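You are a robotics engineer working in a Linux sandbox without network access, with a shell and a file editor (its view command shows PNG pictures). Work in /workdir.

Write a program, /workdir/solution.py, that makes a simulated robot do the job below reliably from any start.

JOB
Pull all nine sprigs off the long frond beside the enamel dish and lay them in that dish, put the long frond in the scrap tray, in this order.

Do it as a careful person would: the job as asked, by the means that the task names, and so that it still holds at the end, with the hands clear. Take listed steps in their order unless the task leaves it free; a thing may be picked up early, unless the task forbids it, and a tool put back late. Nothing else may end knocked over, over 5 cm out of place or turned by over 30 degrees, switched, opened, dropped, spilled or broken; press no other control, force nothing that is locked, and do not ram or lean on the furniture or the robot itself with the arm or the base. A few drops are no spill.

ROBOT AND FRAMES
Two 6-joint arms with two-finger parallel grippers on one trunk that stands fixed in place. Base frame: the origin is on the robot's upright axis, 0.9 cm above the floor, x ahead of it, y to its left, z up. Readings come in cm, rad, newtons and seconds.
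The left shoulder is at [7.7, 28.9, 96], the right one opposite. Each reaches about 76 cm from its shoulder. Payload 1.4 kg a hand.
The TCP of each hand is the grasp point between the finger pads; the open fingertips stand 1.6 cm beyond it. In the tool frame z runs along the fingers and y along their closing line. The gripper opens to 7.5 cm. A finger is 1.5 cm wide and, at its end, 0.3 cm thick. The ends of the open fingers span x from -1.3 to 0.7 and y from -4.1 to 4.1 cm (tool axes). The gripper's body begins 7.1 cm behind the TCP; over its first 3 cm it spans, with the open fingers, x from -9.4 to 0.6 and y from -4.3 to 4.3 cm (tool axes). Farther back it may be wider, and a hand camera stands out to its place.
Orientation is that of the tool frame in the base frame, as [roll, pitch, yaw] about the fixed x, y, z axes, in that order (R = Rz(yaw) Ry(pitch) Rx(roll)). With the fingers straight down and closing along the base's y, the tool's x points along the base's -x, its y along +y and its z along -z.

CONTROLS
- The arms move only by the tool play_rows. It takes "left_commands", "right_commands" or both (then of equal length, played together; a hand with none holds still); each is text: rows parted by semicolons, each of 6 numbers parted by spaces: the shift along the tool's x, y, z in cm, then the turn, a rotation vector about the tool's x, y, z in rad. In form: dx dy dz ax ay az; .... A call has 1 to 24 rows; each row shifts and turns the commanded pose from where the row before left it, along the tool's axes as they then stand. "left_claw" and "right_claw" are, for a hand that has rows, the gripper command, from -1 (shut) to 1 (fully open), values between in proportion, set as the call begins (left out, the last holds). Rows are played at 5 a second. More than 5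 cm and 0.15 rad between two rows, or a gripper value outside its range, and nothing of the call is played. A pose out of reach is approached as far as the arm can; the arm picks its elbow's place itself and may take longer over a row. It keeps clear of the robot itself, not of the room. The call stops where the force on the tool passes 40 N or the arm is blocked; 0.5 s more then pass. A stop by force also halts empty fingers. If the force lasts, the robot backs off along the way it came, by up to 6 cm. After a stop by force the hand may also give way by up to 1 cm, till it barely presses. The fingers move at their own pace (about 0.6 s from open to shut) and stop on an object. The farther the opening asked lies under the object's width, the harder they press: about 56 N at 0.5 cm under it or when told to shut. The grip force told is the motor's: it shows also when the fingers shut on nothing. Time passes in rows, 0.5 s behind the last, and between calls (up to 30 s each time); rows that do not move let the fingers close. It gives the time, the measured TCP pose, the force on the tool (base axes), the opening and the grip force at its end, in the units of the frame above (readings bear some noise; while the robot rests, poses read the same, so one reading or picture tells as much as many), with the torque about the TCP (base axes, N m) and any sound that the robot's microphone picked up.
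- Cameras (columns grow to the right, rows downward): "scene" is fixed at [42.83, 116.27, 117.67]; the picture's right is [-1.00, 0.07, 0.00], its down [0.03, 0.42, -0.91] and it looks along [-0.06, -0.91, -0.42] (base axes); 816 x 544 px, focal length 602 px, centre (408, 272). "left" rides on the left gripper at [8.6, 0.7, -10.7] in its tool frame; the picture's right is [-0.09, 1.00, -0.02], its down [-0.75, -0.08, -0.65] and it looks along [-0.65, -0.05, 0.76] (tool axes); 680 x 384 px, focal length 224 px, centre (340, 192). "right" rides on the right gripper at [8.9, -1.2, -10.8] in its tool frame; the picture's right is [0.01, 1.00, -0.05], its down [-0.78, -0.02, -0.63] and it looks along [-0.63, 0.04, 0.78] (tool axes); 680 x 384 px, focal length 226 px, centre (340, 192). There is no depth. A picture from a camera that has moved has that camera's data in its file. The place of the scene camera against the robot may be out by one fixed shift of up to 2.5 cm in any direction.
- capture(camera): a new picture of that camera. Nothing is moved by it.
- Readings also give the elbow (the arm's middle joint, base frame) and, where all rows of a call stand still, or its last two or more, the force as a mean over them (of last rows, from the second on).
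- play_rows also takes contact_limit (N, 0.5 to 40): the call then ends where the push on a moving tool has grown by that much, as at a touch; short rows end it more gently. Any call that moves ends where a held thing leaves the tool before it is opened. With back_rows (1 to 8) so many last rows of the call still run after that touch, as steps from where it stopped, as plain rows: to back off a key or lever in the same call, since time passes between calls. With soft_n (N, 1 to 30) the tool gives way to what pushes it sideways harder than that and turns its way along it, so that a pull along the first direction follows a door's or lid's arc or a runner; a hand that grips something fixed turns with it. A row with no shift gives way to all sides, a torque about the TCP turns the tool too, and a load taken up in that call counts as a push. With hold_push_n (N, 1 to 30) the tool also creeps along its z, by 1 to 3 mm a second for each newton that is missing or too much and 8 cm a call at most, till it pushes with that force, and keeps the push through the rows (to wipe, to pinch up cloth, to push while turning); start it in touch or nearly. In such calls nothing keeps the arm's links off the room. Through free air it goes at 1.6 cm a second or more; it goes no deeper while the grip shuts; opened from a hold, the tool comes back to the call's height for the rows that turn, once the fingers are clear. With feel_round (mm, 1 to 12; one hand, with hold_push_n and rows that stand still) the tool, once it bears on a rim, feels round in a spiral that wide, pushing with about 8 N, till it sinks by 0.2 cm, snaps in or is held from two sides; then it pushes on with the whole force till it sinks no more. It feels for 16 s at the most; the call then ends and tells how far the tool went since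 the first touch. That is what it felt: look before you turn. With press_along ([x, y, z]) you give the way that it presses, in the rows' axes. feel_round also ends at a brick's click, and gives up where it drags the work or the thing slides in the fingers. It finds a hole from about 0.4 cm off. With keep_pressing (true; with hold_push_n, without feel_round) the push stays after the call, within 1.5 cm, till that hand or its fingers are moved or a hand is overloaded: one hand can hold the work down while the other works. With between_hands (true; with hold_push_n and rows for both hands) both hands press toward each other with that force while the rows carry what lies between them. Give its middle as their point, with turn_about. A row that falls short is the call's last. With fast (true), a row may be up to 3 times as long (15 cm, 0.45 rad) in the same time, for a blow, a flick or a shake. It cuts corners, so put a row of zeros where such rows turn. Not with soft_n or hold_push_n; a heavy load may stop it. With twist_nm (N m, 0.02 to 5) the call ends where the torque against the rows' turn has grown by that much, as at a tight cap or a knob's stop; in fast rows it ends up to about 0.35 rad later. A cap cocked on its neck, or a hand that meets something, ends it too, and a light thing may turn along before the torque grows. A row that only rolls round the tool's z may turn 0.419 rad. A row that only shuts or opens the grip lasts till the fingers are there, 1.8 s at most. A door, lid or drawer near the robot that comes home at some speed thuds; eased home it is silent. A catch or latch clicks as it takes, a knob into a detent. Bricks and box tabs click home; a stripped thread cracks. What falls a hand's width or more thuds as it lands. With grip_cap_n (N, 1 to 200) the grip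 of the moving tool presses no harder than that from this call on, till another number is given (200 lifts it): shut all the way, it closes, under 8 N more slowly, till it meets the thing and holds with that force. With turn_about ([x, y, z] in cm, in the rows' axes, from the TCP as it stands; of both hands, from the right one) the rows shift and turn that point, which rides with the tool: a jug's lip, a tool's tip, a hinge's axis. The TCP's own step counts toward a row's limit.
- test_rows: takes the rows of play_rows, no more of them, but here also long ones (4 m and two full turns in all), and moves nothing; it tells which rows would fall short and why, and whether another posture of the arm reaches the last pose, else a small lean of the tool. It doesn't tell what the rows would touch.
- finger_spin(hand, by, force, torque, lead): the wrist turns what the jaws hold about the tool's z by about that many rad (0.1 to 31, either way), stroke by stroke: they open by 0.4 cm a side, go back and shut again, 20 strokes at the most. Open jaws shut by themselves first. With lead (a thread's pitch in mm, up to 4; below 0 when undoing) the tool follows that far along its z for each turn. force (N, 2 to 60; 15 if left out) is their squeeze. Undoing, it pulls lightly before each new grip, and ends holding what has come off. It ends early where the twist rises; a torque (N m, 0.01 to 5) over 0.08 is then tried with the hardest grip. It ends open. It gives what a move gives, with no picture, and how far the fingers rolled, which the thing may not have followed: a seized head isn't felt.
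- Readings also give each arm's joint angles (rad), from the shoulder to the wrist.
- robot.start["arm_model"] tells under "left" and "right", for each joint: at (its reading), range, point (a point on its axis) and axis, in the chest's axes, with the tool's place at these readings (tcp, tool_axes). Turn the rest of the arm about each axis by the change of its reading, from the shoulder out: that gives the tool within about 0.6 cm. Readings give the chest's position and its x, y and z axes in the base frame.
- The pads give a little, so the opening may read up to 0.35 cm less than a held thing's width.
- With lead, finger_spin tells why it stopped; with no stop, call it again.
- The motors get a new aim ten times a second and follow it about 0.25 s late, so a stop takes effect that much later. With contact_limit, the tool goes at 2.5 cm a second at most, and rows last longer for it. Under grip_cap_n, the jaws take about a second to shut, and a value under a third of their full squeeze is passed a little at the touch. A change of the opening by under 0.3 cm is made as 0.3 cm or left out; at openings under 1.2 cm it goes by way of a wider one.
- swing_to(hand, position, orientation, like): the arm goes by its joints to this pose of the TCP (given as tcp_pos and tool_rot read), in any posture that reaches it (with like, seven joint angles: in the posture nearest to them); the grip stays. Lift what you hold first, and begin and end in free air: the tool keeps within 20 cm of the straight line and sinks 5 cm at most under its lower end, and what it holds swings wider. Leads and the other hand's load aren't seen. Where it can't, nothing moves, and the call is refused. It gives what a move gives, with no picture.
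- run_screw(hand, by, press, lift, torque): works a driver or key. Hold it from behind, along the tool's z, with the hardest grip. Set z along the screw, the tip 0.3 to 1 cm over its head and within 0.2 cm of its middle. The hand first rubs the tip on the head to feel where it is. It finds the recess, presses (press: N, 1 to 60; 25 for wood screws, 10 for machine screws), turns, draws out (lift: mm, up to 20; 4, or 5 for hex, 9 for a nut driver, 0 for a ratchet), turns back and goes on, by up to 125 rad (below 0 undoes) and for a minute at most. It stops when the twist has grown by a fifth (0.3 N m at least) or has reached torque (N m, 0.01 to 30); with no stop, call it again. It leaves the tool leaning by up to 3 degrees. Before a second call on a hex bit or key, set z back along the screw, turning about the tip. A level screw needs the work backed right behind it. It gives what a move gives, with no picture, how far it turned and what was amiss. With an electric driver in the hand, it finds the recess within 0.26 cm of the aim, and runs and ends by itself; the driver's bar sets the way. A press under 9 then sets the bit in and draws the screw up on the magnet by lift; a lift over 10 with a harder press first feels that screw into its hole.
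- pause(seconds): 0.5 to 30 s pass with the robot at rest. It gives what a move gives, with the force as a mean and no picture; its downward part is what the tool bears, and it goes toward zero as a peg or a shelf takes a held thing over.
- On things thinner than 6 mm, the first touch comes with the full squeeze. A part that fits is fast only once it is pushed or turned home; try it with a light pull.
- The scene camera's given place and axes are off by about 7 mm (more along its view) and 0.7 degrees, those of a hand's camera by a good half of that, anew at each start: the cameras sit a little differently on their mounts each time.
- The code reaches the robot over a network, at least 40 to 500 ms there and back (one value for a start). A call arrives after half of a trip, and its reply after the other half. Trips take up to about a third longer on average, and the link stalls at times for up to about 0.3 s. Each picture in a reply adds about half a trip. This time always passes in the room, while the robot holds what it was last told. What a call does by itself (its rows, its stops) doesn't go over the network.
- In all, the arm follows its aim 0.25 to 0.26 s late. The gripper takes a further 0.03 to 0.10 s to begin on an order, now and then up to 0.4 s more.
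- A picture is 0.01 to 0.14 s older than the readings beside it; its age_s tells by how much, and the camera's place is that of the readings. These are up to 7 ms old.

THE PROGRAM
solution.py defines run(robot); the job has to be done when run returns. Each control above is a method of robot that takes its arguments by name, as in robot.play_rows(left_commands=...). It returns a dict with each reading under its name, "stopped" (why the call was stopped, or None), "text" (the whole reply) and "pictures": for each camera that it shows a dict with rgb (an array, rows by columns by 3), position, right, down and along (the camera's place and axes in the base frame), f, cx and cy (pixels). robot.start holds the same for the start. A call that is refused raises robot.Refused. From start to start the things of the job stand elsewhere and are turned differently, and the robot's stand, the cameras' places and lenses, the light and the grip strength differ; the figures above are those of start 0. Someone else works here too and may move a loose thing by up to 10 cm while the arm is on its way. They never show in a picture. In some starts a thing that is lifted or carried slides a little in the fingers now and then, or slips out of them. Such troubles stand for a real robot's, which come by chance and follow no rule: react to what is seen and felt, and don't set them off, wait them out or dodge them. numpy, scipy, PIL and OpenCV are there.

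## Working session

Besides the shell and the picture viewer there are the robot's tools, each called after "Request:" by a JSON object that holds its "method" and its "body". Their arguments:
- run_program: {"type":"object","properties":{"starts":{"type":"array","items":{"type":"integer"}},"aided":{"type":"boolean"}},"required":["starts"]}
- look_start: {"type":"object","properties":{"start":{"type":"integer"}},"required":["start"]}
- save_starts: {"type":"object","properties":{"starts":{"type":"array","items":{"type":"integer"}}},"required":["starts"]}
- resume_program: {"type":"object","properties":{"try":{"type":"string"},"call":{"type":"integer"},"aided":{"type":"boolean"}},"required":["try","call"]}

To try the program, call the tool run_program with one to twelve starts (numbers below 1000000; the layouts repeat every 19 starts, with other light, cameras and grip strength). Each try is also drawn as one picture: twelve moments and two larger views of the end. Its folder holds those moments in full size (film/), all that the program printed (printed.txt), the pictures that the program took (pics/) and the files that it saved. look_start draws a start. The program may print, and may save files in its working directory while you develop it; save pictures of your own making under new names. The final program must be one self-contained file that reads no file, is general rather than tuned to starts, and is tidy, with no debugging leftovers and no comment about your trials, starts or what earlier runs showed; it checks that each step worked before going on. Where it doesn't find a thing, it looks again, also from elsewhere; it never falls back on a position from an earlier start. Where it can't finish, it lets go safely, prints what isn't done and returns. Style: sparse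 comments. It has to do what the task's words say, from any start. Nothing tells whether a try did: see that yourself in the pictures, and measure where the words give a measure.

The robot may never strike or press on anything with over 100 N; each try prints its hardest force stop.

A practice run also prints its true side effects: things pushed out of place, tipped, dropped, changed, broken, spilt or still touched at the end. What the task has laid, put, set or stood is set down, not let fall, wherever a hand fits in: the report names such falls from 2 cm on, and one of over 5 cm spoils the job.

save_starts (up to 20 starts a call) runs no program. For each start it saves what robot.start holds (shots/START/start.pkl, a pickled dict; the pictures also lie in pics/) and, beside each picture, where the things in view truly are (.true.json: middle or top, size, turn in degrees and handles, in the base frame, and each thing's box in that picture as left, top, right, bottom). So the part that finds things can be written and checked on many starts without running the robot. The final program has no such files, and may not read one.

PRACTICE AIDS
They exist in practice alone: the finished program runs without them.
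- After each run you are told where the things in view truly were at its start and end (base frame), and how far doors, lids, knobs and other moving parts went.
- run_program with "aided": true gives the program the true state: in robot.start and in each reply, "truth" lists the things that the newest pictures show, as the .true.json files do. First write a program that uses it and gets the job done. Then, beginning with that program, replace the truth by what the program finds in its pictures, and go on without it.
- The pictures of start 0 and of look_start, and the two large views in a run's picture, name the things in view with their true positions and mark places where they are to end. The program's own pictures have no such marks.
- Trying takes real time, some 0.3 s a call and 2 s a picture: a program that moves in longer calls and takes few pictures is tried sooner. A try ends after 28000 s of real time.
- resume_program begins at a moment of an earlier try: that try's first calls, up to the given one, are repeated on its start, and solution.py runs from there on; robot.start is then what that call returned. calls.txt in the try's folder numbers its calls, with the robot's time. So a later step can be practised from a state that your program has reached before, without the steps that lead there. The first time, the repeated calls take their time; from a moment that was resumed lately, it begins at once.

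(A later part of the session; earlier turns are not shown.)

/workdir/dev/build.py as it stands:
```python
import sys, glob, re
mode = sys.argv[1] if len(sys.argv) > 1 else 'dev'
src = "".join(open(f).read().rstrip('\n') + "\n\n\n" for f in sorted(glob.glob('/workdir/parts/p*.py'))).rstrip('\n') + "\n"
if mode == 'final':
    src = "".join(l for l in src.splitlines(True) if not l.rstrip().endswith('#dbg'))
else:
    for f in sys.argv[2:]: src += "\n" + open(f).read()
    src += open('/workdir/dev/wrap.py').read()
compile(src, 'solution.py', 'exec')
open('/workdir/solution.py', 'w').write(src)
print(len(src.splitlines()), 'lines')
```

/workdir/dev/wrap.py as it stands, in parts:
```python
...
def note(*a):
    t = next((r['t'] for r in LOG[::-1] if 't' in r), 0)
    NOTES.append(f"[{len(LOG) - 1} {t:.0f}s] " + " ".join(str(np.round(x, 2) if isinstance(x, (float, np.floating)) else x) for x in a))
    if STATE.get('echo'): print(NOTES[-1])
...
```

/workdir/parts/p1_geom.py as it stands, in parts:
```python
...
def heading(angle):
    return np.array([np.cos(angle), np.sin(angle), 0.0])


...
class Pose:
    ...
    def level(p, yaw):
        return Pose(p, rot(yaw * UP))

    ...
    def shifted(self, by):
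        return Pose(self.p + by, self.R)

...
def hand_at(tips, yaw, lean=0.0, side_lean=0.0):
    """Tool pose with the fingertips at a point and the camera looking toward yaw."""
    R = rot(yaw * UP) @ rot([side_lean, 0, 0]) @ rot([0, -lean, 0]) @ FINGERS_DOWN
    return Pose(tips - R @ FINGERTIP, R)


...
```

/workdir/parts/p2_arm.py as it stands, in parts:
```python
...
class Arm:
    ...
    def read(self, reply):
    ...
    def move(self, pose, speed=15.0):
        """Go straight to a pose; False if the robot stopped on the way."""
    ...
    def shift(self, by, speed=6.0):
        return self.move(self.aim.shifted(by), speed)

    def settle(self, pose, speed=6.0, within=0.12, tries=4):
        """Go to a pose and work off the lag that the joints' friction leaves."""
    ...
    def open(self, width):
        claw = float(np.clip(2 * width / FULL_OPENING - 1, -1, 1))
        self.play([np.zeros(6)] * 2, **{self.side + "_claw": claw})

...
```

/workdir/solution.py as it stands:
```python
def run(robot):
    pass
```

```bash
cd /workdir && cat > dev/e7.py <<'E'
def run(robot):
    R = Arm(robot, 'right')
    f = TRUTH['long frond']; a = np.radians(f['yaw']); P = Pose.level(np.array(f['centre']) - 16.5*heading(a) - .3*UP, a)
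    caps = {40.5: 7, 44.0: 10, 43.8: 14, 47.1: 19, 38.1: 28, 45.4: 56}
    cap = caps[min(caps, key=lambda k: abs(k - f['centre'][0]))]
    def step(**kw):
        r = robot.play_rows(right_commands='0 0 0 0 0 0;0 0 0 0 0 0', **kw); R.read(r)
        return (round(r['t'], 1), r['right_gripper_width'], r['right_gripper_force'])
    tool = P @ hand_at([36.6, 0.2, 0.3], 0, 0.25)
    R.move(tool.shifted(5*UP)); R.settle(tool.shifted(4*UP), tries=2)
    slow = {7: 1, 10: 1.5, 14: 2, 19: 1, 28: 3, 56: 1}[cap]
    R.settle(tool, tries=2)
    o = [step()]
    for k in range(12):
        o.append(step(right_claw=-1, grip_cap_n=slow))
        if k and abs(o[-1][1] - o[-2][1]) < .05: break
    note('slow', slow, o)
    note('cap', cap, [step(right_claw=-1, grip_cap_n=c) for c in (min(cap, 5), cap*.75, cap, cap)])
    R.open(7.5); R.shift(5*UP)
E
python3 dev/build.py dev dev/e7.py
```

```text
1355 lines
```

Request:
{"method": "run_program", "body": {"starts": [1,2,3,9,10,16], "aided": true}}

```text
start 1: the program ran to its end; ended at 24 s after 15 calls; force stops 0; side effects: none; picture: runs/013_start1/film.png
truly, at the start (base frame, cm): enamel dish middle [40.4, 6.1, 77.5], turned 92.0 degrees; leafy sprig middle [43.1, -41.1, 76.9], turned 76.0 degrees; leafy sprig middle [34.3, -39.5, 76.9], turned 76.0 degrees; leafy sprig middle [44.4, -33.7, 76.9], turned 76.0 degrees; leafy sprig middle [36.3, -32.0, 76.9], turned 76.0 degrees; leafy sprig middle [45.9, -26.1, 76.9], turned 76.0 degrees; leafy sprig middle [39.1, -24.2, 76.9], turned 76.0 degrees; leafy sprig middle [47.3, -19.6, 76.9], turned 76.0 degrees; leafy sprig middle [41.2, -17.5, 76.9], turned 76.0 degrees; leafy sprig middle [45.1, -13.2, 76.9], turned 76.0 degrees; long frond middle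 [40.5, -33.0, 76.3], turned 76.0 degrees; scrap tray top [36.3, 45.1, 76.4], turned 86.0 degrees
truly, at the end (base frame, cm): enamel dish middle [40.4, 6.1, 77.5], turned 92.0 degrees; leafy sprig middle [42.9, -41.2, 76.9], turned 76.0 degrees; leafy sprig middle [34.1, -39.3, 76.9], turned 76.0 degrees; leafy sprig middle [44.3, -33.7, 76.9], turned 76.0 degrees; leafy sprig middle [36.2, -31.9, 76.9], turned 76.0 degrees; leafy sprig middle [45.9, -26.1, 76.9], turned 76.0 degrees; leafy sprig middle [39.1, -24.1, 76.9], turned 76.0 degrees; leafy sprig middle [47.5, -19.7, 76.9], turned 76.0 degrees; leafy sprig middle [41.4, -17.5, 76.9], turned 76.0 degrees; leafy sprig middle [45.3, -13.3, 76.9], turned 76.0 degrees; long frond middle [40.4, -32.9, 76.3], turned 76.0 degrees; scrap tray top [36.3, 45.1, 76.4], turned 86.0 degrees; large steel basin middle [77.5, -17.3, 83.4], turned 90.0 degrees; steel bowl middle [68.0, 20.8, 82.5], turned 73.0 degrees

start 2: the program ran to its end; ended at 23 s after 14 calls; force stops 0; side effects: none; picture: runs/013_start2/film.png
truly, at the start (base frame, cm): enamel dish middle [38.2, 12.9, 77.4], turned 91.0 degrees; leafy sprig middle [49.4, -37.1, 76.8], turned 98.0 degrees; leafy sprig middle [40.6, -38.8, 76.8], turned 98.0 degrees; leafy sprig middle [47.9, -29.7, 76.8], turned 98.0 degrees; leafy sprig middle [39.7, -31.2, 76.8], turned 98.0 degrees; leafy sprig middle [46.4, -22.1, 76.8], turned 98.0 degrees; leafy sprig middle [39.4, -22.8, 76.8], turned 98.0 degrees; leafy sprig middle [45.4, -15.5, 76.8], turned 98.0 degrees; leafy sprig middle [38.9, -15.9, 76.8], turned 98.0 degrees; leafy sprig middle [41.0, -10.5, 76.8], turned 98.0 degrees; long frond middle [44.0, -30.5, 76.2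], turned 98.0 degrees; scrap tray top [38.7, 52.2, 76.3], turned 102.0 degrees
truly, at the end (base frame, cm): enamel dish middle [38.2, 12.9, 77.4], turned 91.0 degrees; leafy sprig middle [49.3, -37.2, 76.8], turned 98.0 degrees; leafy sprig middle [40.5, -38.8, 76.8], turned 98.0 degrees; leafy sprig middle [47.8, -29.8, 76.8], turned 98.0 degrees; leafy sprig middle [39.7, -31.2, 76.8], turned 98.0 degrees; leafy sprig middle [46.5, -22.1, 76.8], turned 98.0 degrees; leafy sprig middle [39.4, -22.8, 76.8], turned 98.0 degrees; leafy sprig middle [45.5, -15.6, 76.8], turned 98.0 degrees; leafy sprig middle [39.0, -15.8, 76.8], turned 98.0 degrees; leafy sprig middle [41.1, -10.5, 76.8], turned 98.0 degrees; long frond middle [44.0, -30.5, 76.2], turned 98.0 degrees; scrap tray top [38.7, 52.2, 76.3], turned 102.0 degrees; large steel basin middle [74.7, -14.5, 83.3], turned 75.0 degrees; steel bowl middle [66.6, 22.9, 82.4], turned 92.0 degrees

start 3: the program ran to its end; ended at 22 s after 14 calls; force stops 0; side effects: long sprig broken; picture: runs/013_start3/film.png
truly, at the start (base frame, cm): enamel dish middle [43.6, 11.1, 75.7], turned 102.0 degrees; leafy sprig middle [48.5, -36.5, 75.1], turned 92.0 degrees; leafy sprig middle [39.6, -37.2, 75.1], turned 92.0 degrees; leafy sprig middle [47.8, -28.9, 75.1], turned 92.0 degrees; leafy sprig middle [39.5, -29.5, 75.1], turned 92.0 degrees; leafy sprig middle [47.1, -21.2, 75.1], turned 92.0 degrees; leafy sprig middle [40.0, -21.2, 75.1], turned 92.0 degrees; leafy sprig middle [46.8, -14.6, 75.1], turned 92.0 degrees; leafy sprig middle [40.3, -14.2, 75.1], turned 92.0 degrees; leafy sprig middle [42.9, -9.1, 75.1], turned 92.0 degrees; long frond middle [43.8, -29.3, 74.5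], turned 92.0 degrees; scrap tray top [38.0, 49.5, 74.6], turned 81.0 degrees; steel bowl middle [69.8, 25.4, 80.7], turned 99.0 degrees
truly, at the end (base frame, cm): enamel dish middle [43.6, 11.1, 75.7], turned 102.0 degrees; leafy sprig middle [48.4, -36.4, 75.1], turned 92.0 degrees; leafy sprig middle [39.5, -37.2, 75.1], turned 92.0 degrees; leafy sprig middle [47.7, -28.9, 75.1], turned 92.0 degrees; leafy sprig middle [39.5, -29.5, 75.1], turned 92.0 degrees; leafy sprig middle [47.2, -21.2, 75.1], turned 92.0 degrees; leafy sprig middle [40.1, -21.1, 75.1], turned 92.0 degrees; leafy sprig middle [46.9, -14.5, 75.1], turned 92.0 degrees; leafy sprig middle [40.4, -14.2, 75.1], turned 92.0 degrees; leafy sprig middle [43.0, -9.0, 75.1], turned 92.0 degrees; long frond middle [43.8, -29.2, 74.5], turned 92.0 degrees; scrap tray top [38.0, 49.5, 74.6], turned 81.0 degrees; large steel basin middle [83.1, -14.5, 81.6], turned 47.0 degrees; steel bowl middle [69.8, 25.4, 80.7], turned 99.0 degrees

start 9: the program ran to its end; ended at 22 s after 14 calls; force stops 0; side effects: long sprig broken; picture: runs/013_start9/film.png
truly, at the start (base frame, cm): enamel dish middle [41.5, 17.0, 75.7], turned 85.0 degrees; leafy sprig middle [52.2, -29.8, 75.1], turned 96.0 degrees; leafy sprig middle [43.4, -31.1, 75.1], turned 96.0 degrees; leafy sprig middle [51.0, -22.3, 75.1], turned 96.0 degrees; leafy sprig middle [42.8, -23.4, 75.1], turned 96.0 degrees; leafy sprig middle [49.9, -14.6, 75.1], turned 96.0 degrees; leafy sprig middle [42.8, -15.1, 75.1], turned 96.0 degrees; leafy sprig middle [49.1, -8.0, 75.1], turned 96.0 degrees; leafy sprig middle [42.6, -8.1, 75.1], turned 96.0 degrees; leafy sprig middle [44.9, -2.8, 75.1], turned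 96.0 degrees; long frond middle [47.1, -22.9, 74.5], turned 96.0 degrees; scrap tray top [42.2, 53.1, 74.6], turned 108.0 degrees
truly, at the end (base frame, cm): enamel dish middle [41.5, 17.0, 75.7], turned 85.0 degrees; leafy sprig middle [52.5, -29.7, 75.1], turned 97.0 degrees; leafy sprig middle [43.7, -31.2, 75.1], turned 97.0 degrees; leafy sprig middle [51.1, -22.2, 75.1], turned 97.0 degrees; leafy sprig middle [42.9, -23.6, 75.1], turned 97.0 degrees; leafy sprig middle [49.8, -14.6, 75.1], turned 97.0 degrees; leafy sprig middle [42.7, -15.2, 75.1], turned 97.0 degrees; leafy sprig middle [48.9, -8.0, 75.1], turned 97.0 degrees; leafy sprig middle [42.4, -8.2, 75.1], turned 97.0 degrees; leafy sprig middle [44.5, -2.9, 75.1], turned 97.0 degrees; long frond middle [47.2, -22.9, 74.5], turned 97.0 degrees; scrap tray top [42.2, 53.1, 74.6], turned 108.0 degrees; large steel basin middle [79.9, -9.8, 81.6], turned 93.0 degrees; steel bowl middle [71.9, 27.6, 80.8], turned 97.0 degrees

start 10: the program ran to its end; ended at 21 s after 15 calls; force stops 0; side effects: long sprig broken; picture: runs/013_start10/film.png
truly, at the start (base frame, cm): enamel dish middle [41.2, 12.8, 77.0], turned 95.0 degrees; leafy sprig middle [42.0, -35.4, 76.4], turned 86.0 degrees; leafy sprig middle [33.0, -35.2, 76.4], turned 86.0 degrees; leafy sprig middle [42.0, -27.8, 76.4], turned 86.0 degrees; leafy sprig middle [33.7, -27.5, 76.4], turned 86.0 degrees; leafy sprig middle [42.2, -20.0, 76.4], turned 86.0 degrees; leafy sprig middle [35.1, -19.3, 76.4], turned 86.0 degrees; leafy sprig middle [42.5, -13.4, 76.4], turned 86.0 degrees; leafy sprig middle [36.1, -12.4, 76.4], turned 86.0 degrees; leafy sprig middle [39.2, -7.5, 76.4], turned 86.0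 degrees; long frond middle [38.1, -27.7, 75.8], turned 86.0 degrees; scrap tray top [36.0, 49.0, 75.9], turned 95.0 degrees
truly, at the end (base frame, cm): enamel dish middle [41.2, 12.8, 77.0], turned 95.0 degrees; leafy sprig middle [41.8, -35.5, 76.4], turned 84.0 degrees; leafy sprig middle [32.8, -35.1, 76.4], turned 84.0 degrees; leafy sprig middle [42.0, -27.9, 76.4], turned 84.0 degrees; leafy sprig middle [33.8, -27.4, 76.4], turned 84.0 degrees; leafy sprig middle [42.5, -20.2, 76.4], turned 84.0 degrees; leafy sprig middle [35.4, -19.3, 76.4], turned 84.0 degrees; leafy sprig middle [43.0, -13.6, 76.4], turned 84.0 degrees; leafy sprig middle [36.7, -12.4, 76.4], turned 84.0 degrees; leafy sprig middle [39.9, -7.6, 76.4], turned 84.0 degrees; long frond middle [38.1, -27.7, 75.8], turned 84.0 degrees; scrap tray top [36.0, 49.0, 75.9], turned 95.0 degrees; large steel basin middle [77.8, -13.7, 82.9], turned 59.0 degrees; steel bowl middle [68.7, 22.3, 82.0], turned 92.0 degrees

start 16: the program ran to its end; ended at 22 s after 15 calls; force stops 0; side effects: long sprig broken; picture: runs/013_start16/film.png
truly, at the start (base frame, cm): enamel dish middle [42.7, 22.9, 75.5], turned 84.0 degrees; leafy sprig middle [49.9, -26.5, 74.9], turned 91.0 degrees; leafy sprig middle [41.0, -27.1, 74.9], turned 91.0 degrees; leafy sprig middle [49.3, -18.9, 74.9], turned 91.0 degrees; leafy sprig middle [41.1, -19.4, 74.9], turned 91.0 degrees; leafy sprig middle [48.8, -11.2, 74.9], turned 91.0 degrees; leafy sprig middle [41.7, -11.1, 74.9], turned 91.0 degrees; leafy sprig middle [48.6, -4.6, 74.9], turned 91.0 degrees; leafy sprig middle [42.1, -4.1, 74.9], turned 91.0 degrees; leafy sprig middle [44.8, 1.0, 74.9], turned 91.0 degrees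; long frond middle [45.4, -19.2, 74.3], turned 91.0 degrees; scrap tray top [36.5, 60.5, 74.4], turned 109.0 degrees; steel bowl middle [71.4, 34.5, 80.6], turned 96.0 degrees
truly, at the end (base frame, cm): enamel dish middle [42.7, 22.9, 75.5], turned 84.0 degrees; leafy sprig middle [49.5, -26.7, 74.9], turned 90.0 degrees; leafy sprig middle [40.5, -27.1, 74.9], turned 90.0 degrees; leafy sprig middle [49.0, -19.2, 74.9], turned 90.0 degrees; leafy sprig middle [40.8, -19.4, 74.9], turned 90.0 degrees; leafy sprig middle [48.8, -11.4, 74.9], turned 90.0 degrees; leafy sprig middle [41.7, -11.1, 74.9], turned 90.0 degrees; leafy sprig middle [48.7, -4.8, 74.9], turned 90.0 degrees; leafy sprig middle [42.2, -4.2, 74.9], turned 90.0 degrees; leafy sprig middle [45.1, 0.9, 74.9], turned 90.0 degrees; long frond middle [45.1, -19.4, 74.3], turned 90.0 degrees; scrap tray top [36.5, 60.5, 74.4], turned 109.0 degrees; large steel basin middle [79.7, -1.2, 81.4], turned 156.0 degrees; steel bowl middle [71.4, 34.5, 80.6], turned 96.0 degrees
```

```bash
cd /workdir; for n in 1 2 3 9 10 16; do echo == $n; grep -v cpu runs/013_start$n/notes.txt; done
```

```text
== 1
[9 15s] slow 1 [(10.9, 7.51, 0.0), (14.1, 4.15, 2.5), (15.2, 4.15, 2.1)]
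[13 20s] cap 7 [(16.9, 3.71, 5.5), (18.1, 3.71, 5.1), (19.3, 3.71, 5.2), (20.5, 3.71, 5.9)]
== 2
[8 14s] slow 1.5 [(10.0, 7.49, 0.0), (13.2, 4.15, 1.4), (14.5, 4.15, 1.8)]
[9 16s]      HEARD right heard: pop, pop
[12 20s] cap 10 [(16.2, 3.65, 7.1), (17.4, 3.65, 7.2), (18.7, 3.65, 7.9), (19.9, 3.65, 7.3)]
== 3
[8 14s] slow 2 [(9.6, 7.5, 0.1), (12.9, 3.92, 3.8), (14.0, 3.9, 3.5)]
[12 19s] cap 14 [(15.1, 3.9, 3.3), (16.7, 3.65, 6.9), (17.8, 3.41, 9.9), (18.9, 3.17, 10.4)]
== 9
[8 14s] slow 1 [(9.4, 7.5, 0.0), (13.0, 4.01, 2.5), (14.1, 4.01, 2.5)]
[12 19s] cap 19 [(15.6, 3.64, 6.9), (16.7, 3.47, 13.3), (17.8, 3.16, 12.9), (19.2, 2.91, 14.5)]
== 10
[9 14s] slow 3 [(9.3, 7.49, 0.1), (12.4, 3.9, 2.5), (13.5, 3.9, 3.3)]
[13 18s] cap 28 [(14.6, 3.9, 3.4), (15.8, 3.31, 10.5), (16.9, 2.5, 16.9), (18.0, 1.83, 21.0)]
== 16
[9 14s] slow 1 [(9.9, 7.5, 0.0), (13.1, 4.26, 1.0), (14.2, 4.26, 1.0)]
[12 18s]      HEARD right heard: pop
[13 19s] cap 56 [(15.7, 3.9, 3.1), (16.9, 2.71, 23.4), (17.9, 1.55, 53.0), (18.9, 1.54, 56.3)]
[14 20s]      HEARD right heard: snap
```

```bash
cd /workdir && wc -l parts/* dev/*.py && cat parts/p1*.py parts/p2*.py
```

```text
   204 parts/p1_geom.py
   200 parts/p2_arm.py
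   195 parts/p3_vessel.py
   258 parts/p4_frond.py
   124 parts/p5_plan.py
   303 parts/p6_job.py
    60 dev/base.py
    11 dev/build.py
    32 dev/dense.py
    37 dev/e1.py
    39 dev/e2.py
    30 dev/e3.py
    48 dev/e4.py
    44 dev/e5.py
    36 dev/e6.py
    19 dev/e7.py
     3 dev/env.py
    10 dev/ev.py
    66 dev/exp_lib.py
    59 dev/hdr.py
    20 dev/lag.py
     9 dev/mont.py
    10 dev/reach.py
    26 dev/rect.py
    14 dev/see.py
    98 dev/sfm.py
    17 dev/t1.py
    11 dev/t2.py
    21 dev/t3.py
    12 dev/t4.py
     6 dev/t5.py
     9 dev/t6.py
    12 dev/t7.py
    14 dev/top.py
    47 dev/wrap.py
  2104 total
"""Pull the sprigs off the frond, lay them in the enamel dish, put the stem in the scrap tray.

The right hand learns the frond's shape from several pictures and holds it by its butt just
over the dish. The left hand lines up on one sprig after another by its own camera, pulls it
off and lays it down; then it takes the bare stem over. Lengths are in cm, angles in rad.
"""
import itertools

import cv2
import numpy as np
from scipy import ndimage
from scipy.optimize import least_squares
from scipy.spatial.transform import Rotation

UP = np.array([0.0, 0.0, 1.0])
FINGERS_DOWN = np.diag([-1.0, 1.0, -1.0])
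FULL_OPENING = 7.5
FINGERTIP = np.array([0.0, 0.0, 1.6])


class Setback(Exception):
    """A step did not work out."""


# ---------------------------------------------------------------- geometry

def unit(v):
    v = np.asarray(v, float)
    return v / (np.linalg.norm(v, axis=-1, keepdims=True) + 1e-12)


def dot(a, b):
    return (a * b).sum(-1)


def wrap(angle):
    return (angle + np.pi) % (2 * np.pi) - np.pi


def heading(angle):
    return np.array([np.cos(angle), np.sin(angle), 0.0])


def rot(vector):
    return cv2.Rodrigues(np.array(vector, float))[0]


def rotvec(matrix):
    return Rotation.from_matrix(matrix).as_rotvec()


def lifted(xy, z=0.0):
    xy = np.asarray(xy, float)
    return np.concatenate([xy, np.full(xy.shape[:-1] + (1,), z)], -1)


def convex(xy):
    return cv2.convexHull(np.float32(xy))[:, 0].astype(float)


def plane_grid(x_range, y_range, per_cm, z=0.0):
    x, y = np.meshgrid(np.arange(*x_range, 1 / per_cm), np.arange(*y_range, 1 / per_cm))
    return np.dstack([x, y, np.full_like(x, z)])


def blur(image, sigma):
    return cv2.GaussianBlur(np.float32(image), (0, 0), sigma)


def disc(radius):
    return cv2.getStructuringElement(cv2.MORPH_ELLIPSE, (2 * int(round(radius)) + 1,) * 2)


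def softened(residuals, scale):
    return residuals / np.sqrt(1 + (residuals / scale) ** 2)


class Pose:
    def __init__(self, p=(0.0, 0.0, 0.0), R=np.eye(3)):
        self.p, self.R = np.array(p, float), np.array(R, float)

    @staticmethod
    def level(p, yaw):
        return Pose(p, rot(yaw * UP))

    def __call__(self, points):
        return np.asarray(points, float) @ self.R.T + self.p

    def __matmul__(self, other):
        return Pose(self(other.p), self.R @ other.R)

    @property
    def inverse(self):
        return Pose(-self.p @ self.R, self.R.T)

    @property
    def yaw(self):
        return np.arctan2(self.R[1, 0], self.R[0, 0])

    def shifted(self, by):
        return Pose(self.p + by, self.R)

    def turned(self, vector, about):
        turn = rot(vector)
        return Pose(about + turn @ (self.p - about), turn @ self.R)


def hand_at(tips, yaw, lean=0.0, side_lean=0.0):
    """Tool pose with the fingertips at a point and the camera looking toward yaw."""
    R = rot(yaw * UP) @ rot([side_lean, 0, 0]) @ rot([0, -lean, 0]) @ FINGERS_DOWN
    return Pose(tips - R @ FINGERTIP, R)


def hand_yaw(tool):
    return np.arctan2(-tool.R[1, 0] - tool.R[0, 1], tool.R[1, 1] - tool.R[0, 0])


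def hand_path(start, goal, count):
    """Poses along a straight line; the hand turns by way of facing ahead, as its wrist needs."""
    yaws = hand_yaw(start), hand_yaw(goal)
    first, last = (rot(-yaw * UP) @ pose.R for yaw, pose in zip(yaws, (start, goal)))
    tilt = rotvec(first.T @ last)
    return [Pose(start.p + part * (goal.p - start.p), rot(yaw * UP) @ first @ rot(part * tilt))
            for part, yaw in zip(np.linspace(0, 1, count + 1), np.linspace(*yaws, count + 1))]


class HandShape:
    """Boxes in the tool frame round the fingers, body, wrist and camera."""

    def __init__(self, opening):
        half = opening / 2
        boxes = np.array([
            [-3.0, 0.7, half + 0.9, -1.2, 1.0], [-6.0, 0.7, min(half + 2.0, 4.8), -4.0, -1.2],
            [-8.5, 0.7, min(half + 3.0, 4.8), -7.1, -4.0], [-9.5, 0.7, 4.6, -10.2, -7.1],
            [-8.0, -0.8, 3.6, -15.0, -10.2], [-10.0, 1.2, 5.6, -28.0, -15.0],
            [7.0, 10.6, 2.6, -12.6, -9.0], [0.0, 7.0, 1.2, -12.5, -10.0]])
        self.low = np.c_[boxes[:, 0], -boxes[:, 2], boxes[:, 3]]
        self.high = np.c_[boxes[:, 1], boxes[:, 2], boxes[:, 4]]
        parts = np.array(list(itertools.product((0, 0.5, 1), repeat=3)))
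        self.points = (self.low[:, None] + parts * (self.high - self.low)[:, None]).reshape(-1, 3)

    def distance(self, tool, points):
        local = tool.inverse(points)[:, None]
        outside = np.maximum(self.low - local, local - self.high)
        inside = np.minimum(outside.max(-1), 0)
        return (np.linalg.norm(np.maximum(outside, 0), axis=-1) + inside).min()


class Chain:
    """Closed-form inverse kinematics of one arm."""

    LEAST_ELBOW = 0.70

    def __init__(self, start, side):
        model = start["arm_model"][side]
        chest = Pose(start["chest position"], np.array(start["chest axes"]).T)
        limits = np.array(model["range"], float)
        free = limits[:, 1] > limits[:, 0]
        self.low, self.high = limits[free].T.copy()
        self.low[2] = self.LEAST_ELBOW
        points = chest(model["point"])[free]
        axes = (np.array(model["axis"], float) @ chest.R.T)[free]
        tool = chest @ Pose(model["tcp"], np.array(model["tool_axes"]).T)
        wrist = points[5] + axes[5] * dot(points[4] - points[5], axes[5])
        self.base = np.r_[points[0, :2], points[1, 2]]
        self.offset = np.linalg.norm(points[1] - self.base)
        self.links = np.linalg.norm(np.diff(np.vstack([points[1:4], wrist]), axis=0), axis=1)
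        self.wrist = tool.inverse(wrist)
        _, _, pitch, _, sway = self.wrist_frame(tool.p, tool.R)
        self.signs = np.sign(dot(axes, np.array([UP, pitch, pitch, pitch, sway, -tool.R[:, 2]])))
        self.zero = 0.0
        self.zero = np.array(model["at"], float)[free] - self.joints(tool.p, tool.R)

    def wrist_frame(self, p, R):
        wrist = p + R @ self.wrist - self.base
        radial = unit(wrist * [1, 1, 0])
        pitch = np.cross(UP, radial)
        link = unit(R[..., 2] - pitch * dot(R[..., 2], pitch)[..., None])
        return wrist, radial, pitch, link, np.cross(link, pitch)

    def joints(self, p, R):
        wrist, radial, pitch, link, sway = self.wrist_frame(p, R)
        upper, fore, last = self.links
        end = wrist - last * link
        out, up = dot(end, radial) - self.offset, end[..., 2]
        cosine = (out ** 2 + up ** 2 - upper ** 2 - fore ** 2) / (2 * upper * fore)
        elbow = np.arccos(np.clip(cosine, -1, 1)) - np.maximum(cosine - 1, 0)
        shoulder = np.arctan2(out, up) - np.arctan2(fore * np.sin(elbow), upper + fore * np.cos(elbow))
        return self.zero + self.signs * np.stack([
            np.arctan2(radial[..., 1], radial[..., 0]), shoulder, elbow,
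            np.pi - np.arctan2(dot(link, radial), -link[..., 2]) - shoulder - elbow,
            np.arcsin(np.clip(dot(R[..., 2], pitch), -1, 1)),
            np.arctan2(-dot(sway, R[..., 1]), -dot(sway, R[..., 0]))], -1)

    def slack(self, p, R):
        """Angle left to the nearest joint limit; below zero the pose is out of reach."""
        q = self.joints(p, R)
        return np.minimum(q - self.low, self.high - q).min(-1)

    def wrist_axes(self, tool):
        _, _, pitch, _, sway = self.wrist_frame(tool.p, tool.R)
        return np.array([pitch, sway, tool.R[:, 2]])


# ---------------------------------------------------------------- robot

def stated_camera(picture):
    axes = np.array([picture[name] for name in ("right", "down", "along")], float).T
    return Pose(picture["position"], Rotation.from_matrix(axes).as_matrix())


class View:
    """One picture with its camera, and colour measures balanced on the grey gripper."""

    def __init__(self, picture, camera, tool, opening, wrist_axes):
        self.picture, self.camera, self.tool = picture, camera, tool
        self.opening, self.wrist_axes = opening, wrist_axes
        self.f = float(picture["f"])
        self.centre = np.array([picture["cx"], picture["cy"]], float) - 0.5
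        self.rgb = np.asarray(picture["rgb"])  #dbg
        logs = np.log(blur(picture["rgb"], 0.6) + 8)
        self.light = logs @ np.float32([0.4, 0.4, 0.2])
        body = tool(plane_grid((-8.6, -7.4), (-2.5, 2.5), 4, 0.3)[..., ::-1])
        grey = np.nanmedian(self.sample(logs, body).reshape(-1, 3), 0)
        logs -= grey
        self.green = logs @ np.float32([-0.75, 1, -0.25])
        self.blue = logs @ np.float32([-0.6, -0.4, 1])
        self.leaf = np.clip((self.green - 0.08) / 0.26, 0, 1)
        ridge = cv2.morphologyEx(blur(self.green, 0.8), cv2.MORPH_TOPHAT, disc(9))
        self.stalk = np.clip((ridge - 0.04) / 0.08, 0, 1) * (cv2.dilate(self.green, disc(2)) < 0.29)
        self.clutter = np.zeros(self.leaf.shape, np.uint8)
        dull = (np.abs(blur(self.green, 1)) < 0.12) & (np.abs(blur(self.blue, 1)) < 0.13)
        self.light -= grey.mean()
        dull &= self.light < 0.45
        self.hidden = cv2.morphologyEx(np.uint8(dull), cv2.MORPH_OPEN, disc(1)) & self.hand_outline()

    def hand_outline(self):
        mask = np.zeros(self.light.shape, np.uint8)
        half = self.opening / 2
        parts = [list(itertools.product((-9.5, 1.0), (-6, 6), (-11.5, -6.6)))]
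        for side in (-1, 1):
            ends = itertools.product((-1.6, 1.1), (side * (half - 0.5), side * (half + 0.9)), (2.1,))
            roots = itertools.product((-9.5, 1.1), (side * (half - 0.5), side * (half + 4)), (-7.1,))
            parts.append(list(ends) + list(roots))
        for corners in parts:
            cv2.fillConvexPoly(mask, np.int32(convex(self.pixels(self.tool(corners)))), 1)
        return mask

    def pixels(self, points):
        local = self.camera.inverse(points)
        return self.centre + self.f * local[..., :2] / np.maximum(local[..., 2:], 0.05)

    def rays(self, pixels):
        return unit(lifted((pixels - self.centre) / self.f, 1.0) @ self.camera.R.T)

    def sample(self, image, points):
        """The image at a grid of points in the room; nan outside the picture."""
        return cv2.remap(np.float32(image), np.float32(self.pixels(points)), None,
                         cv2.INTER_LINEAR, borderValue=(np.nan,) * 4)

    def unhidden(self, image, margin=1):
        return np.where(cv2.dilate(self.hidden, disc(margin)) > 0, np.nan, image)


class Arm:
    """Moves one arm in poses that allow for the measured skew of its wrist."""

    def __init__(self, robot, side):
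        self.robot, self.side = robot, side
        self.chain = Chain(robot.start, side)
        self.skew = np.zeros(3)
        self.camera_shift = np.zeros(3)
        self.sounds = []
        self.read(robot.start)
        self.command = self.reading
        self.mount = self.reading.inverse @ stated_camera(robot.start["pictures"][side])

    def read(self, reply):
        angles = reply[self.side + "_tool_rot"]
        self.reading = Pose(reply[self.side + "_tcp_pos"], Rotation.from_euler("xyz", angles).as_matrix())
        self.opening = float(reply[self.side + "_gripper_width"])
        for line in reply["text"].splitlines():
            if line.startswith("heard:"):
                self.sounds += line[6:].replace(",", " ").split()
                note("     HEARD", self.side, line)  #dbg

    def skewed(self, pose, way=1):
        return pose.turned(way * self.skew @ self.chain.wrist_axes(pose), pose.p)

    @property
    def pose(self):
        return self.skewed(self.reading)

    @property
    def aim(self):
        return self.skewed(self.command)

    def slack(self, pose):
        pose = self.skewed(pose, -1)
        return float(self.chain.slack(pose.p, pose.R))

    def bearing(self, spot):
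        return np.arctan2(spot[1] - self.chain.base[1], spot[0] - self.chain.base[0])

    def play(self, rows, **options):
        text = "; ".join(" ".join(f"{value:.5f}" for value in row) for row in rows)
        reply = self.robot.play_rows(**{self.side + "_commands": text}, **options)
        self.read(reply)
        if reply["stopped"]:
            note("     STOPPED", self.side, reply["stopped"])  #dbg
            self.command = self.reading
        return not reply["stopped"]

    def move(self, pose, speed=15.0):
        """Go straight to a pose; False if the robot stopped on the way."""
        start, goal = self.command, self.skewed(pose, -1)
        turn = 8 * max(np.linalg.norm(rotvec(a.R.T @ b.R)) for a, b in itertools.pairwise(hand_path(start, goal, 8)))
        count = int(np.ceil(max(np.linalg.norm(goal.p - start.p) * 5 / speed, turn / min(0.13, 0.012 * speed), 1)))
        path = hand_path(start, goal, count)
        rows = [np.r_[(b.p - a.p) @ a.R, rotvec(a.R.T @ b.R)] for a, b in itertools.pairwise(path)]
        for first in range(0, count, 24):
            self.command = path[min(first + 24, count)]
            if not self.play(rows[first:first + 24]):
                return False
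        if np.linalg.norm(self.reading.p - goal.p) > 1.3: note("     SHORT", self.side, self.reading.p - goal.p, self.slack(pose))  #dbg
        return True

    def shift(self, by, speed=6.0):
        return self.move(self.aim.shifted(by), speed)

    def settle(self, pose, speed=6.0, within=0.12, tries=4):
        """Go to a pose and work off the lag that the joints' friction leaves."""
        if np.linalg.norm(pose.p - self.pose.p) > 1.5 and not self.move(pose, speed):
            return False
        for attempt in range(tries):
            miss = pose.p - self.pose.p
            turn = np.linalg.norm(rotvec(self.aim.R.T @ pose.R))
            if np.abs(miss).max() < within and turn < 0.015:
                break
            lead = np.clip(self.aim.p + miss * (0.8 if attempt > 1 else 1) - pose.p, -1.3, 1.3)
            if not self.move(pose.shifted(lead), speed):
                return False
        return np.linalg.norm(pose.p - self.pose.p) < 0.6

    def touch_down(self, deepest):
        """Sink in small steps till the hand stops following, then take the push off."""
        held_up = 0
        while self.command.p[2] > deepest - 1.2 and held_up < 2:
            before = self.reading.p[2]
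            self.shift(-0.25 * UP)
            stuck = before - self.reading.p[2] < 0.07 and self.reading.p[2] - self.command.p[2] > 0.3
            held_up = held_up + 1 if stuck else 0
        self.shift((self.reading.p[2] - self.command.p[2] - 0.15) * UP)
        return held_up == 2

    def open(self, width):
        claw = float(np.clip(2 * width / FULL_OPENING - 1, -1, 1))
        self.play([np.zeros(6)] * 2, **{self.side + "_claw": claw})

    def grip(self, force):
        for _ in range(3):
            before = self.opening
            self.play([np.zeros(6)] * 2, grip_cap_n=force, **{self.side + "_claw": -1})
            if abs(self.opening - before) < 0.12:
                break
        return self.opening

    def look(self):
        return self.view(self.robot.capture(camera=self.side)["pictures"][self.side])

    def calibrate(self, views):
        """Put the camera's mount right by the fingertips; gives the views anew."""
        shift = fingertip_shift(views)
        if shift is None or np.abs(self.camera_shift + shift).max() > 2:
            raise Setback(f"the {self.side} fingertips weren't made out")
        self.camera_shift = self.camera_shift + shift
        note("   camera shift", self.side, self.camera_shift)  #dbg
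        return [self.view(view.picture) for view in views]

    def view(self, picture):
        self.reading = stated_camera(picture) @ self.mount.inverse
        tool = self.pose
        camera = tool @ self.mount.shifted(self.camera_shift)
        return View(picture, camera, tool, self.opening, self.chain.wrist_axes(tool))

    def viewpoint(self, spot, yaw, height, ahead=0.35):
        """A reachable pose whose camera, that high over a spot, sees it that far off the tool's z."""
        bearing = self.bearing(spot)
        yaw = bearing + np.clip(wrap(yaw - bearing), -1.8, 1.8)
        for lean in np.arange(-0.15, 1.0, 0.05):
            R = rot(lean * heading(bearing - np.pi / 2)) @ rot(yaw * UP) @ FINGERS_DOWN
            ray = R @ [-np.sin(ahead), 0, np.cos(ahead)]
            pose = Pose(spot + ray * height / ray[2] - R @ [8.8, 0, -10.8], R)
            if self.slack(pose) > 0.06:
                return pose
        return None

    def look_at(self, spot, yaw, height, ahead=0.35):
        pose = self.viewpoint(np.asarray(spot, float), yaw, height, ahead)
        if pose is not None:
            self.move(pose)
        return self.look()
```

```bash
cd /workdir && cat parts/p5*.py
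```

```text
# ---------------------------------------------------------------- planning

CARRY_HEIGHT = 4.6
FINGER_THICKNESS = 0.7


class Grasp:
    """A tool pose in the frame of the thing that it takes."""

    def __init__(self, tool, width, opening, cost):
        self.tool, self.width, self.opening, self.cost = tool, width, opening, cost
        self.tips = tool(FINGERTIP)


def edge_grasps(hull, middle, others, leans=(0.25, 0.4, 0.55)):
    """Ways to take a flat convex piece by its edges, with the fingers clear of other points."""
    edge, ways = polygon_points(hull), []
    for yaw in np.radians(np.arange(0, 180, 7.5)):
        frame = Pose.level(lifted(middle), yaw)
        own, near, options = frame.inverse(edge), frame.inverse(others), []
        for along in np.arange(-1.5, 1.6, 0.25):
            cuts = [own[np.abs(own[:, 0] - along - step) < 0.1, 1] for step in (-0.9, 0, 0.9)]
            if min(len(cut) for cut in cuts) < 2:
                continue
            sides = np.array([(cut.min(), cut.max()) for cut in cuts])
            centre, width = (sides.max() + sides.min()) / 2, np.ptp(sides)
            beside = np.abs(near[np.abs(near[:, 0] - along) < 1.7, 1] - centre).min(initial=9) - width / 2
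            gap = min((FULL_OPENING - width) / 2, (beside - FINGER_THICKNESS) / 2, 1.2)
            slopes = (sides[2] - sides[0]) / 1.8
            if gap > 0.35:
                cost = 6 * (slopes ** 2).sum() + 0.2 * along ** 2 + 4 * (1.2 - gap) ** 2 + 0.2 * width
                options.append((cost, width, width + 2 * gap, yaw, *frame([along, centre, -0.1])))
        ways += sorted(options)[:1]
    return [Grasp(hand_at(tips, yaw + flip, lean), width, opening, cost + lean)
            for cost, width, opening, yaw, *tips in sorted(ways)[:6] for flip in (0, -np.pi) for lean in leans]


def stem_grasp(along, yaw, lean, side_lean, below, cost):
    """A grasp across the stem whose lowest finger corner comes that far below the stem."""
    tool = hand_at([along, 0, STEM_RADIUS], yaw, lean, side_lean)
    lowest = tool([[x, 0, FINGERTIP[2]] for x in (-1.3, 0.7)])[:, 2].min()
    down = unit(np.cross([1, 0, 0], tool.R[:, 1]))
    return Grasp(tool.shifted(-(lowest + below) * down / down[2]), 2 * STEM_RADIUS, 2.4, cost)


def hand_is_clear(tool, opening, vessel):
    """Whether the hand keeps off the bench, the vessel's wall and what stands behind the vessel."""
    points = vessel.pose.inverse(tool(HandShape(opening).points))
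    behind = (points[:, 1] < -vessel.half[1] - 1.5) & (points[:, 0] > -vessel.half[0]) & (points[:, 2] < 18)
    rim = vessel.pose(vessel.outline()[0])
    return points[:, 2].min() > 0.3 and not behind.any() and HandShape(opening).distance(tool, rim) > 0.5


def plan_meeting(holder, in_hand, taker, grasps, dish, rest):
    """Where one arm should hold the frond for the other: (cost, frond's pose, grasp), or None.

    The grasp comes over a free part of the dish if it can, and the frond stays over the bench.
    """
    hold = in_hand.inverse
    holding = hold(HandShape(2 * STEM_RADIUS).points)
    now = holder.pose @ in_hand
    spots = plane_grid((-36, 5), (-7.5, 12), 1 / 1.5, CARRY_HEIGHT).reshape(-1, 3)
    exposure = np.clip(dish.edge_distance(spots) + 4, 0, 5) + 0.6 * np.clip(6 - dish.room(spots), 0, 6)
    spots = dish.pose(spots)
    lane = unit(np.cross(UP, dish.pose.p - rest([STEM_LENGTH / 2, 0, 0])))
    options = []
    for grasp in grasps:
        apart = min(HandShape(grasp.opening).distance(grasp.tool.shifted(rise * UP), holding) for rise in (0, 3))
        if apart < 1.0:
            continue
        for yaw in rest.yaw + np.radians(np.arange(-60, 61, 6)):
            R = rot(yaw * UP)
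            butts = spots - R @ (grasp.tips * [1, 1, 0])
            slack = np.minimum(holder.chain.slack(butts + R @ hold.p, R @ hold.R),
                               taker.chain.slack(butts + R @ grasp.tool.p, R @ grasp.tool.R))
            astray = np.abs((butts + R @ [STEM_LENGTH / 3, 0, 0] - dish.pose.p) @ lane)
            cost = (grasp.cost + exposure + max(3 - apart, 0) + 8 * np.maximum(0.3 - slack, 0) + 0.03 * astray ** 2
                    + 0.02 * np.linalg.norm(butts - now.p, axis=1) + np.where(slack > 0.12, 0, np.inf))
            options += [(cost[i], Pose(butts[i], R), grasp) for i in np.argsort(cost)[:6] if cost[i] < np.inf]
    for cost, pose, grasp in sorted(options, key=lambda option: option[0]):
        if hand_is_clear(pose @ grasp.tool, grasp.opening, dish) and hand_is_clear(pose @ hold, 1.0, dish):
            return cost, pose, grasp
    return None


def plan_laying(arm, grasp, hull, dish):
    """Pose in the dish's frame for a held sprig: on free floor, filling the dish from its far end."""
    centre = lifted(hull.mean(0))
    edge = polygon_points(hull, 1.0)
    fingers = grasp.tool([[x, y * (grasp.width / 2 + 0.8), 1.0] for x in (-1, 0.5) for y in (-1, 1)])
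    footprint = np.vstack([edge, (edge[::3] + centre) / 2, fingers]) - centre
    spots = plane_grid((-12, 12.1), (-7.2, 7.3), 1 / 0.6).reshape(-1, 3)
    outward = heading(arm.bearing(dish.pose.p) - dish.pose.yaw - np.pi / 2)
    options = []
    for yaw in np.radians(np.arange(0, 360, 10)):
        points = spots[:, None] + footprint @ rot(yaw * UP).T
        inside = dish.edge_distance(points).max(1) < -1.3
        overlap = np.maximum(0.6 - dish.room(points), 0)
        packing = (-spots[:, 0] - 0.5 * points[..., 0].min(1) - 0.15 * np.abs(spots[:, 1])
                   + 40 * overlap.max(1) + 40 * overlap.mean(1))
        for tilt in (0, 0.1, 0.2):
            R = rot(tilt * outward) @ rot(yaw * UP)
            height = dish.floor + 0.3 - ((edge - centre) @ R[2]).min() + 1.4 * (overlap.max(1) > 0.55)
            places = spots - R @ centre + height[:, None] * UP
            slack = arm.chain.slack(dish.pose(places + R @ grasp.tool.p), dish.pose.R @ R @ grasp.tool.R)
            cost = packing + 12 * tilt + np.where(inside & (slack > 0.1), 0, np.inf)
            options += [(cost[i], Pose(places[i], R)) for i in np.argsort(cost)[:20] if cost[i] < np.inf]
    for _, pose in sorted(options, key=lambda option: option[0]):
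        if hand_is_clear(dish.pose @ pose @ grasp.tool, grasp.width + 1, dish):
            return pose
    return None


def plan_scrapping(arm, tool, tray):
    """Pose in the tray's frame for a stem that is held by that tool pose, or None."""
    middle = np.array([STEM_LENGTH / 2, 0, STEM_RADIUS])
    rolls = sorted(np.arange(-0.6, 0.61, 0.1), key=abs)
    for roll, aside, yaw in itertools.product(rolls, (0, 1.5), (0, np.pi)):
        R = rot(yaw * UP) @ rot([roll, 0, 0])
        pose = Pose([0, aside, tray.floor + 1.2] - R @ middle, R)
        hand = tray.pose @ pose @ tool
        if arm.slack(hand) > 0.12 and hand_is_clear(hand, 1.5, tray):
            return pose
    return None
```

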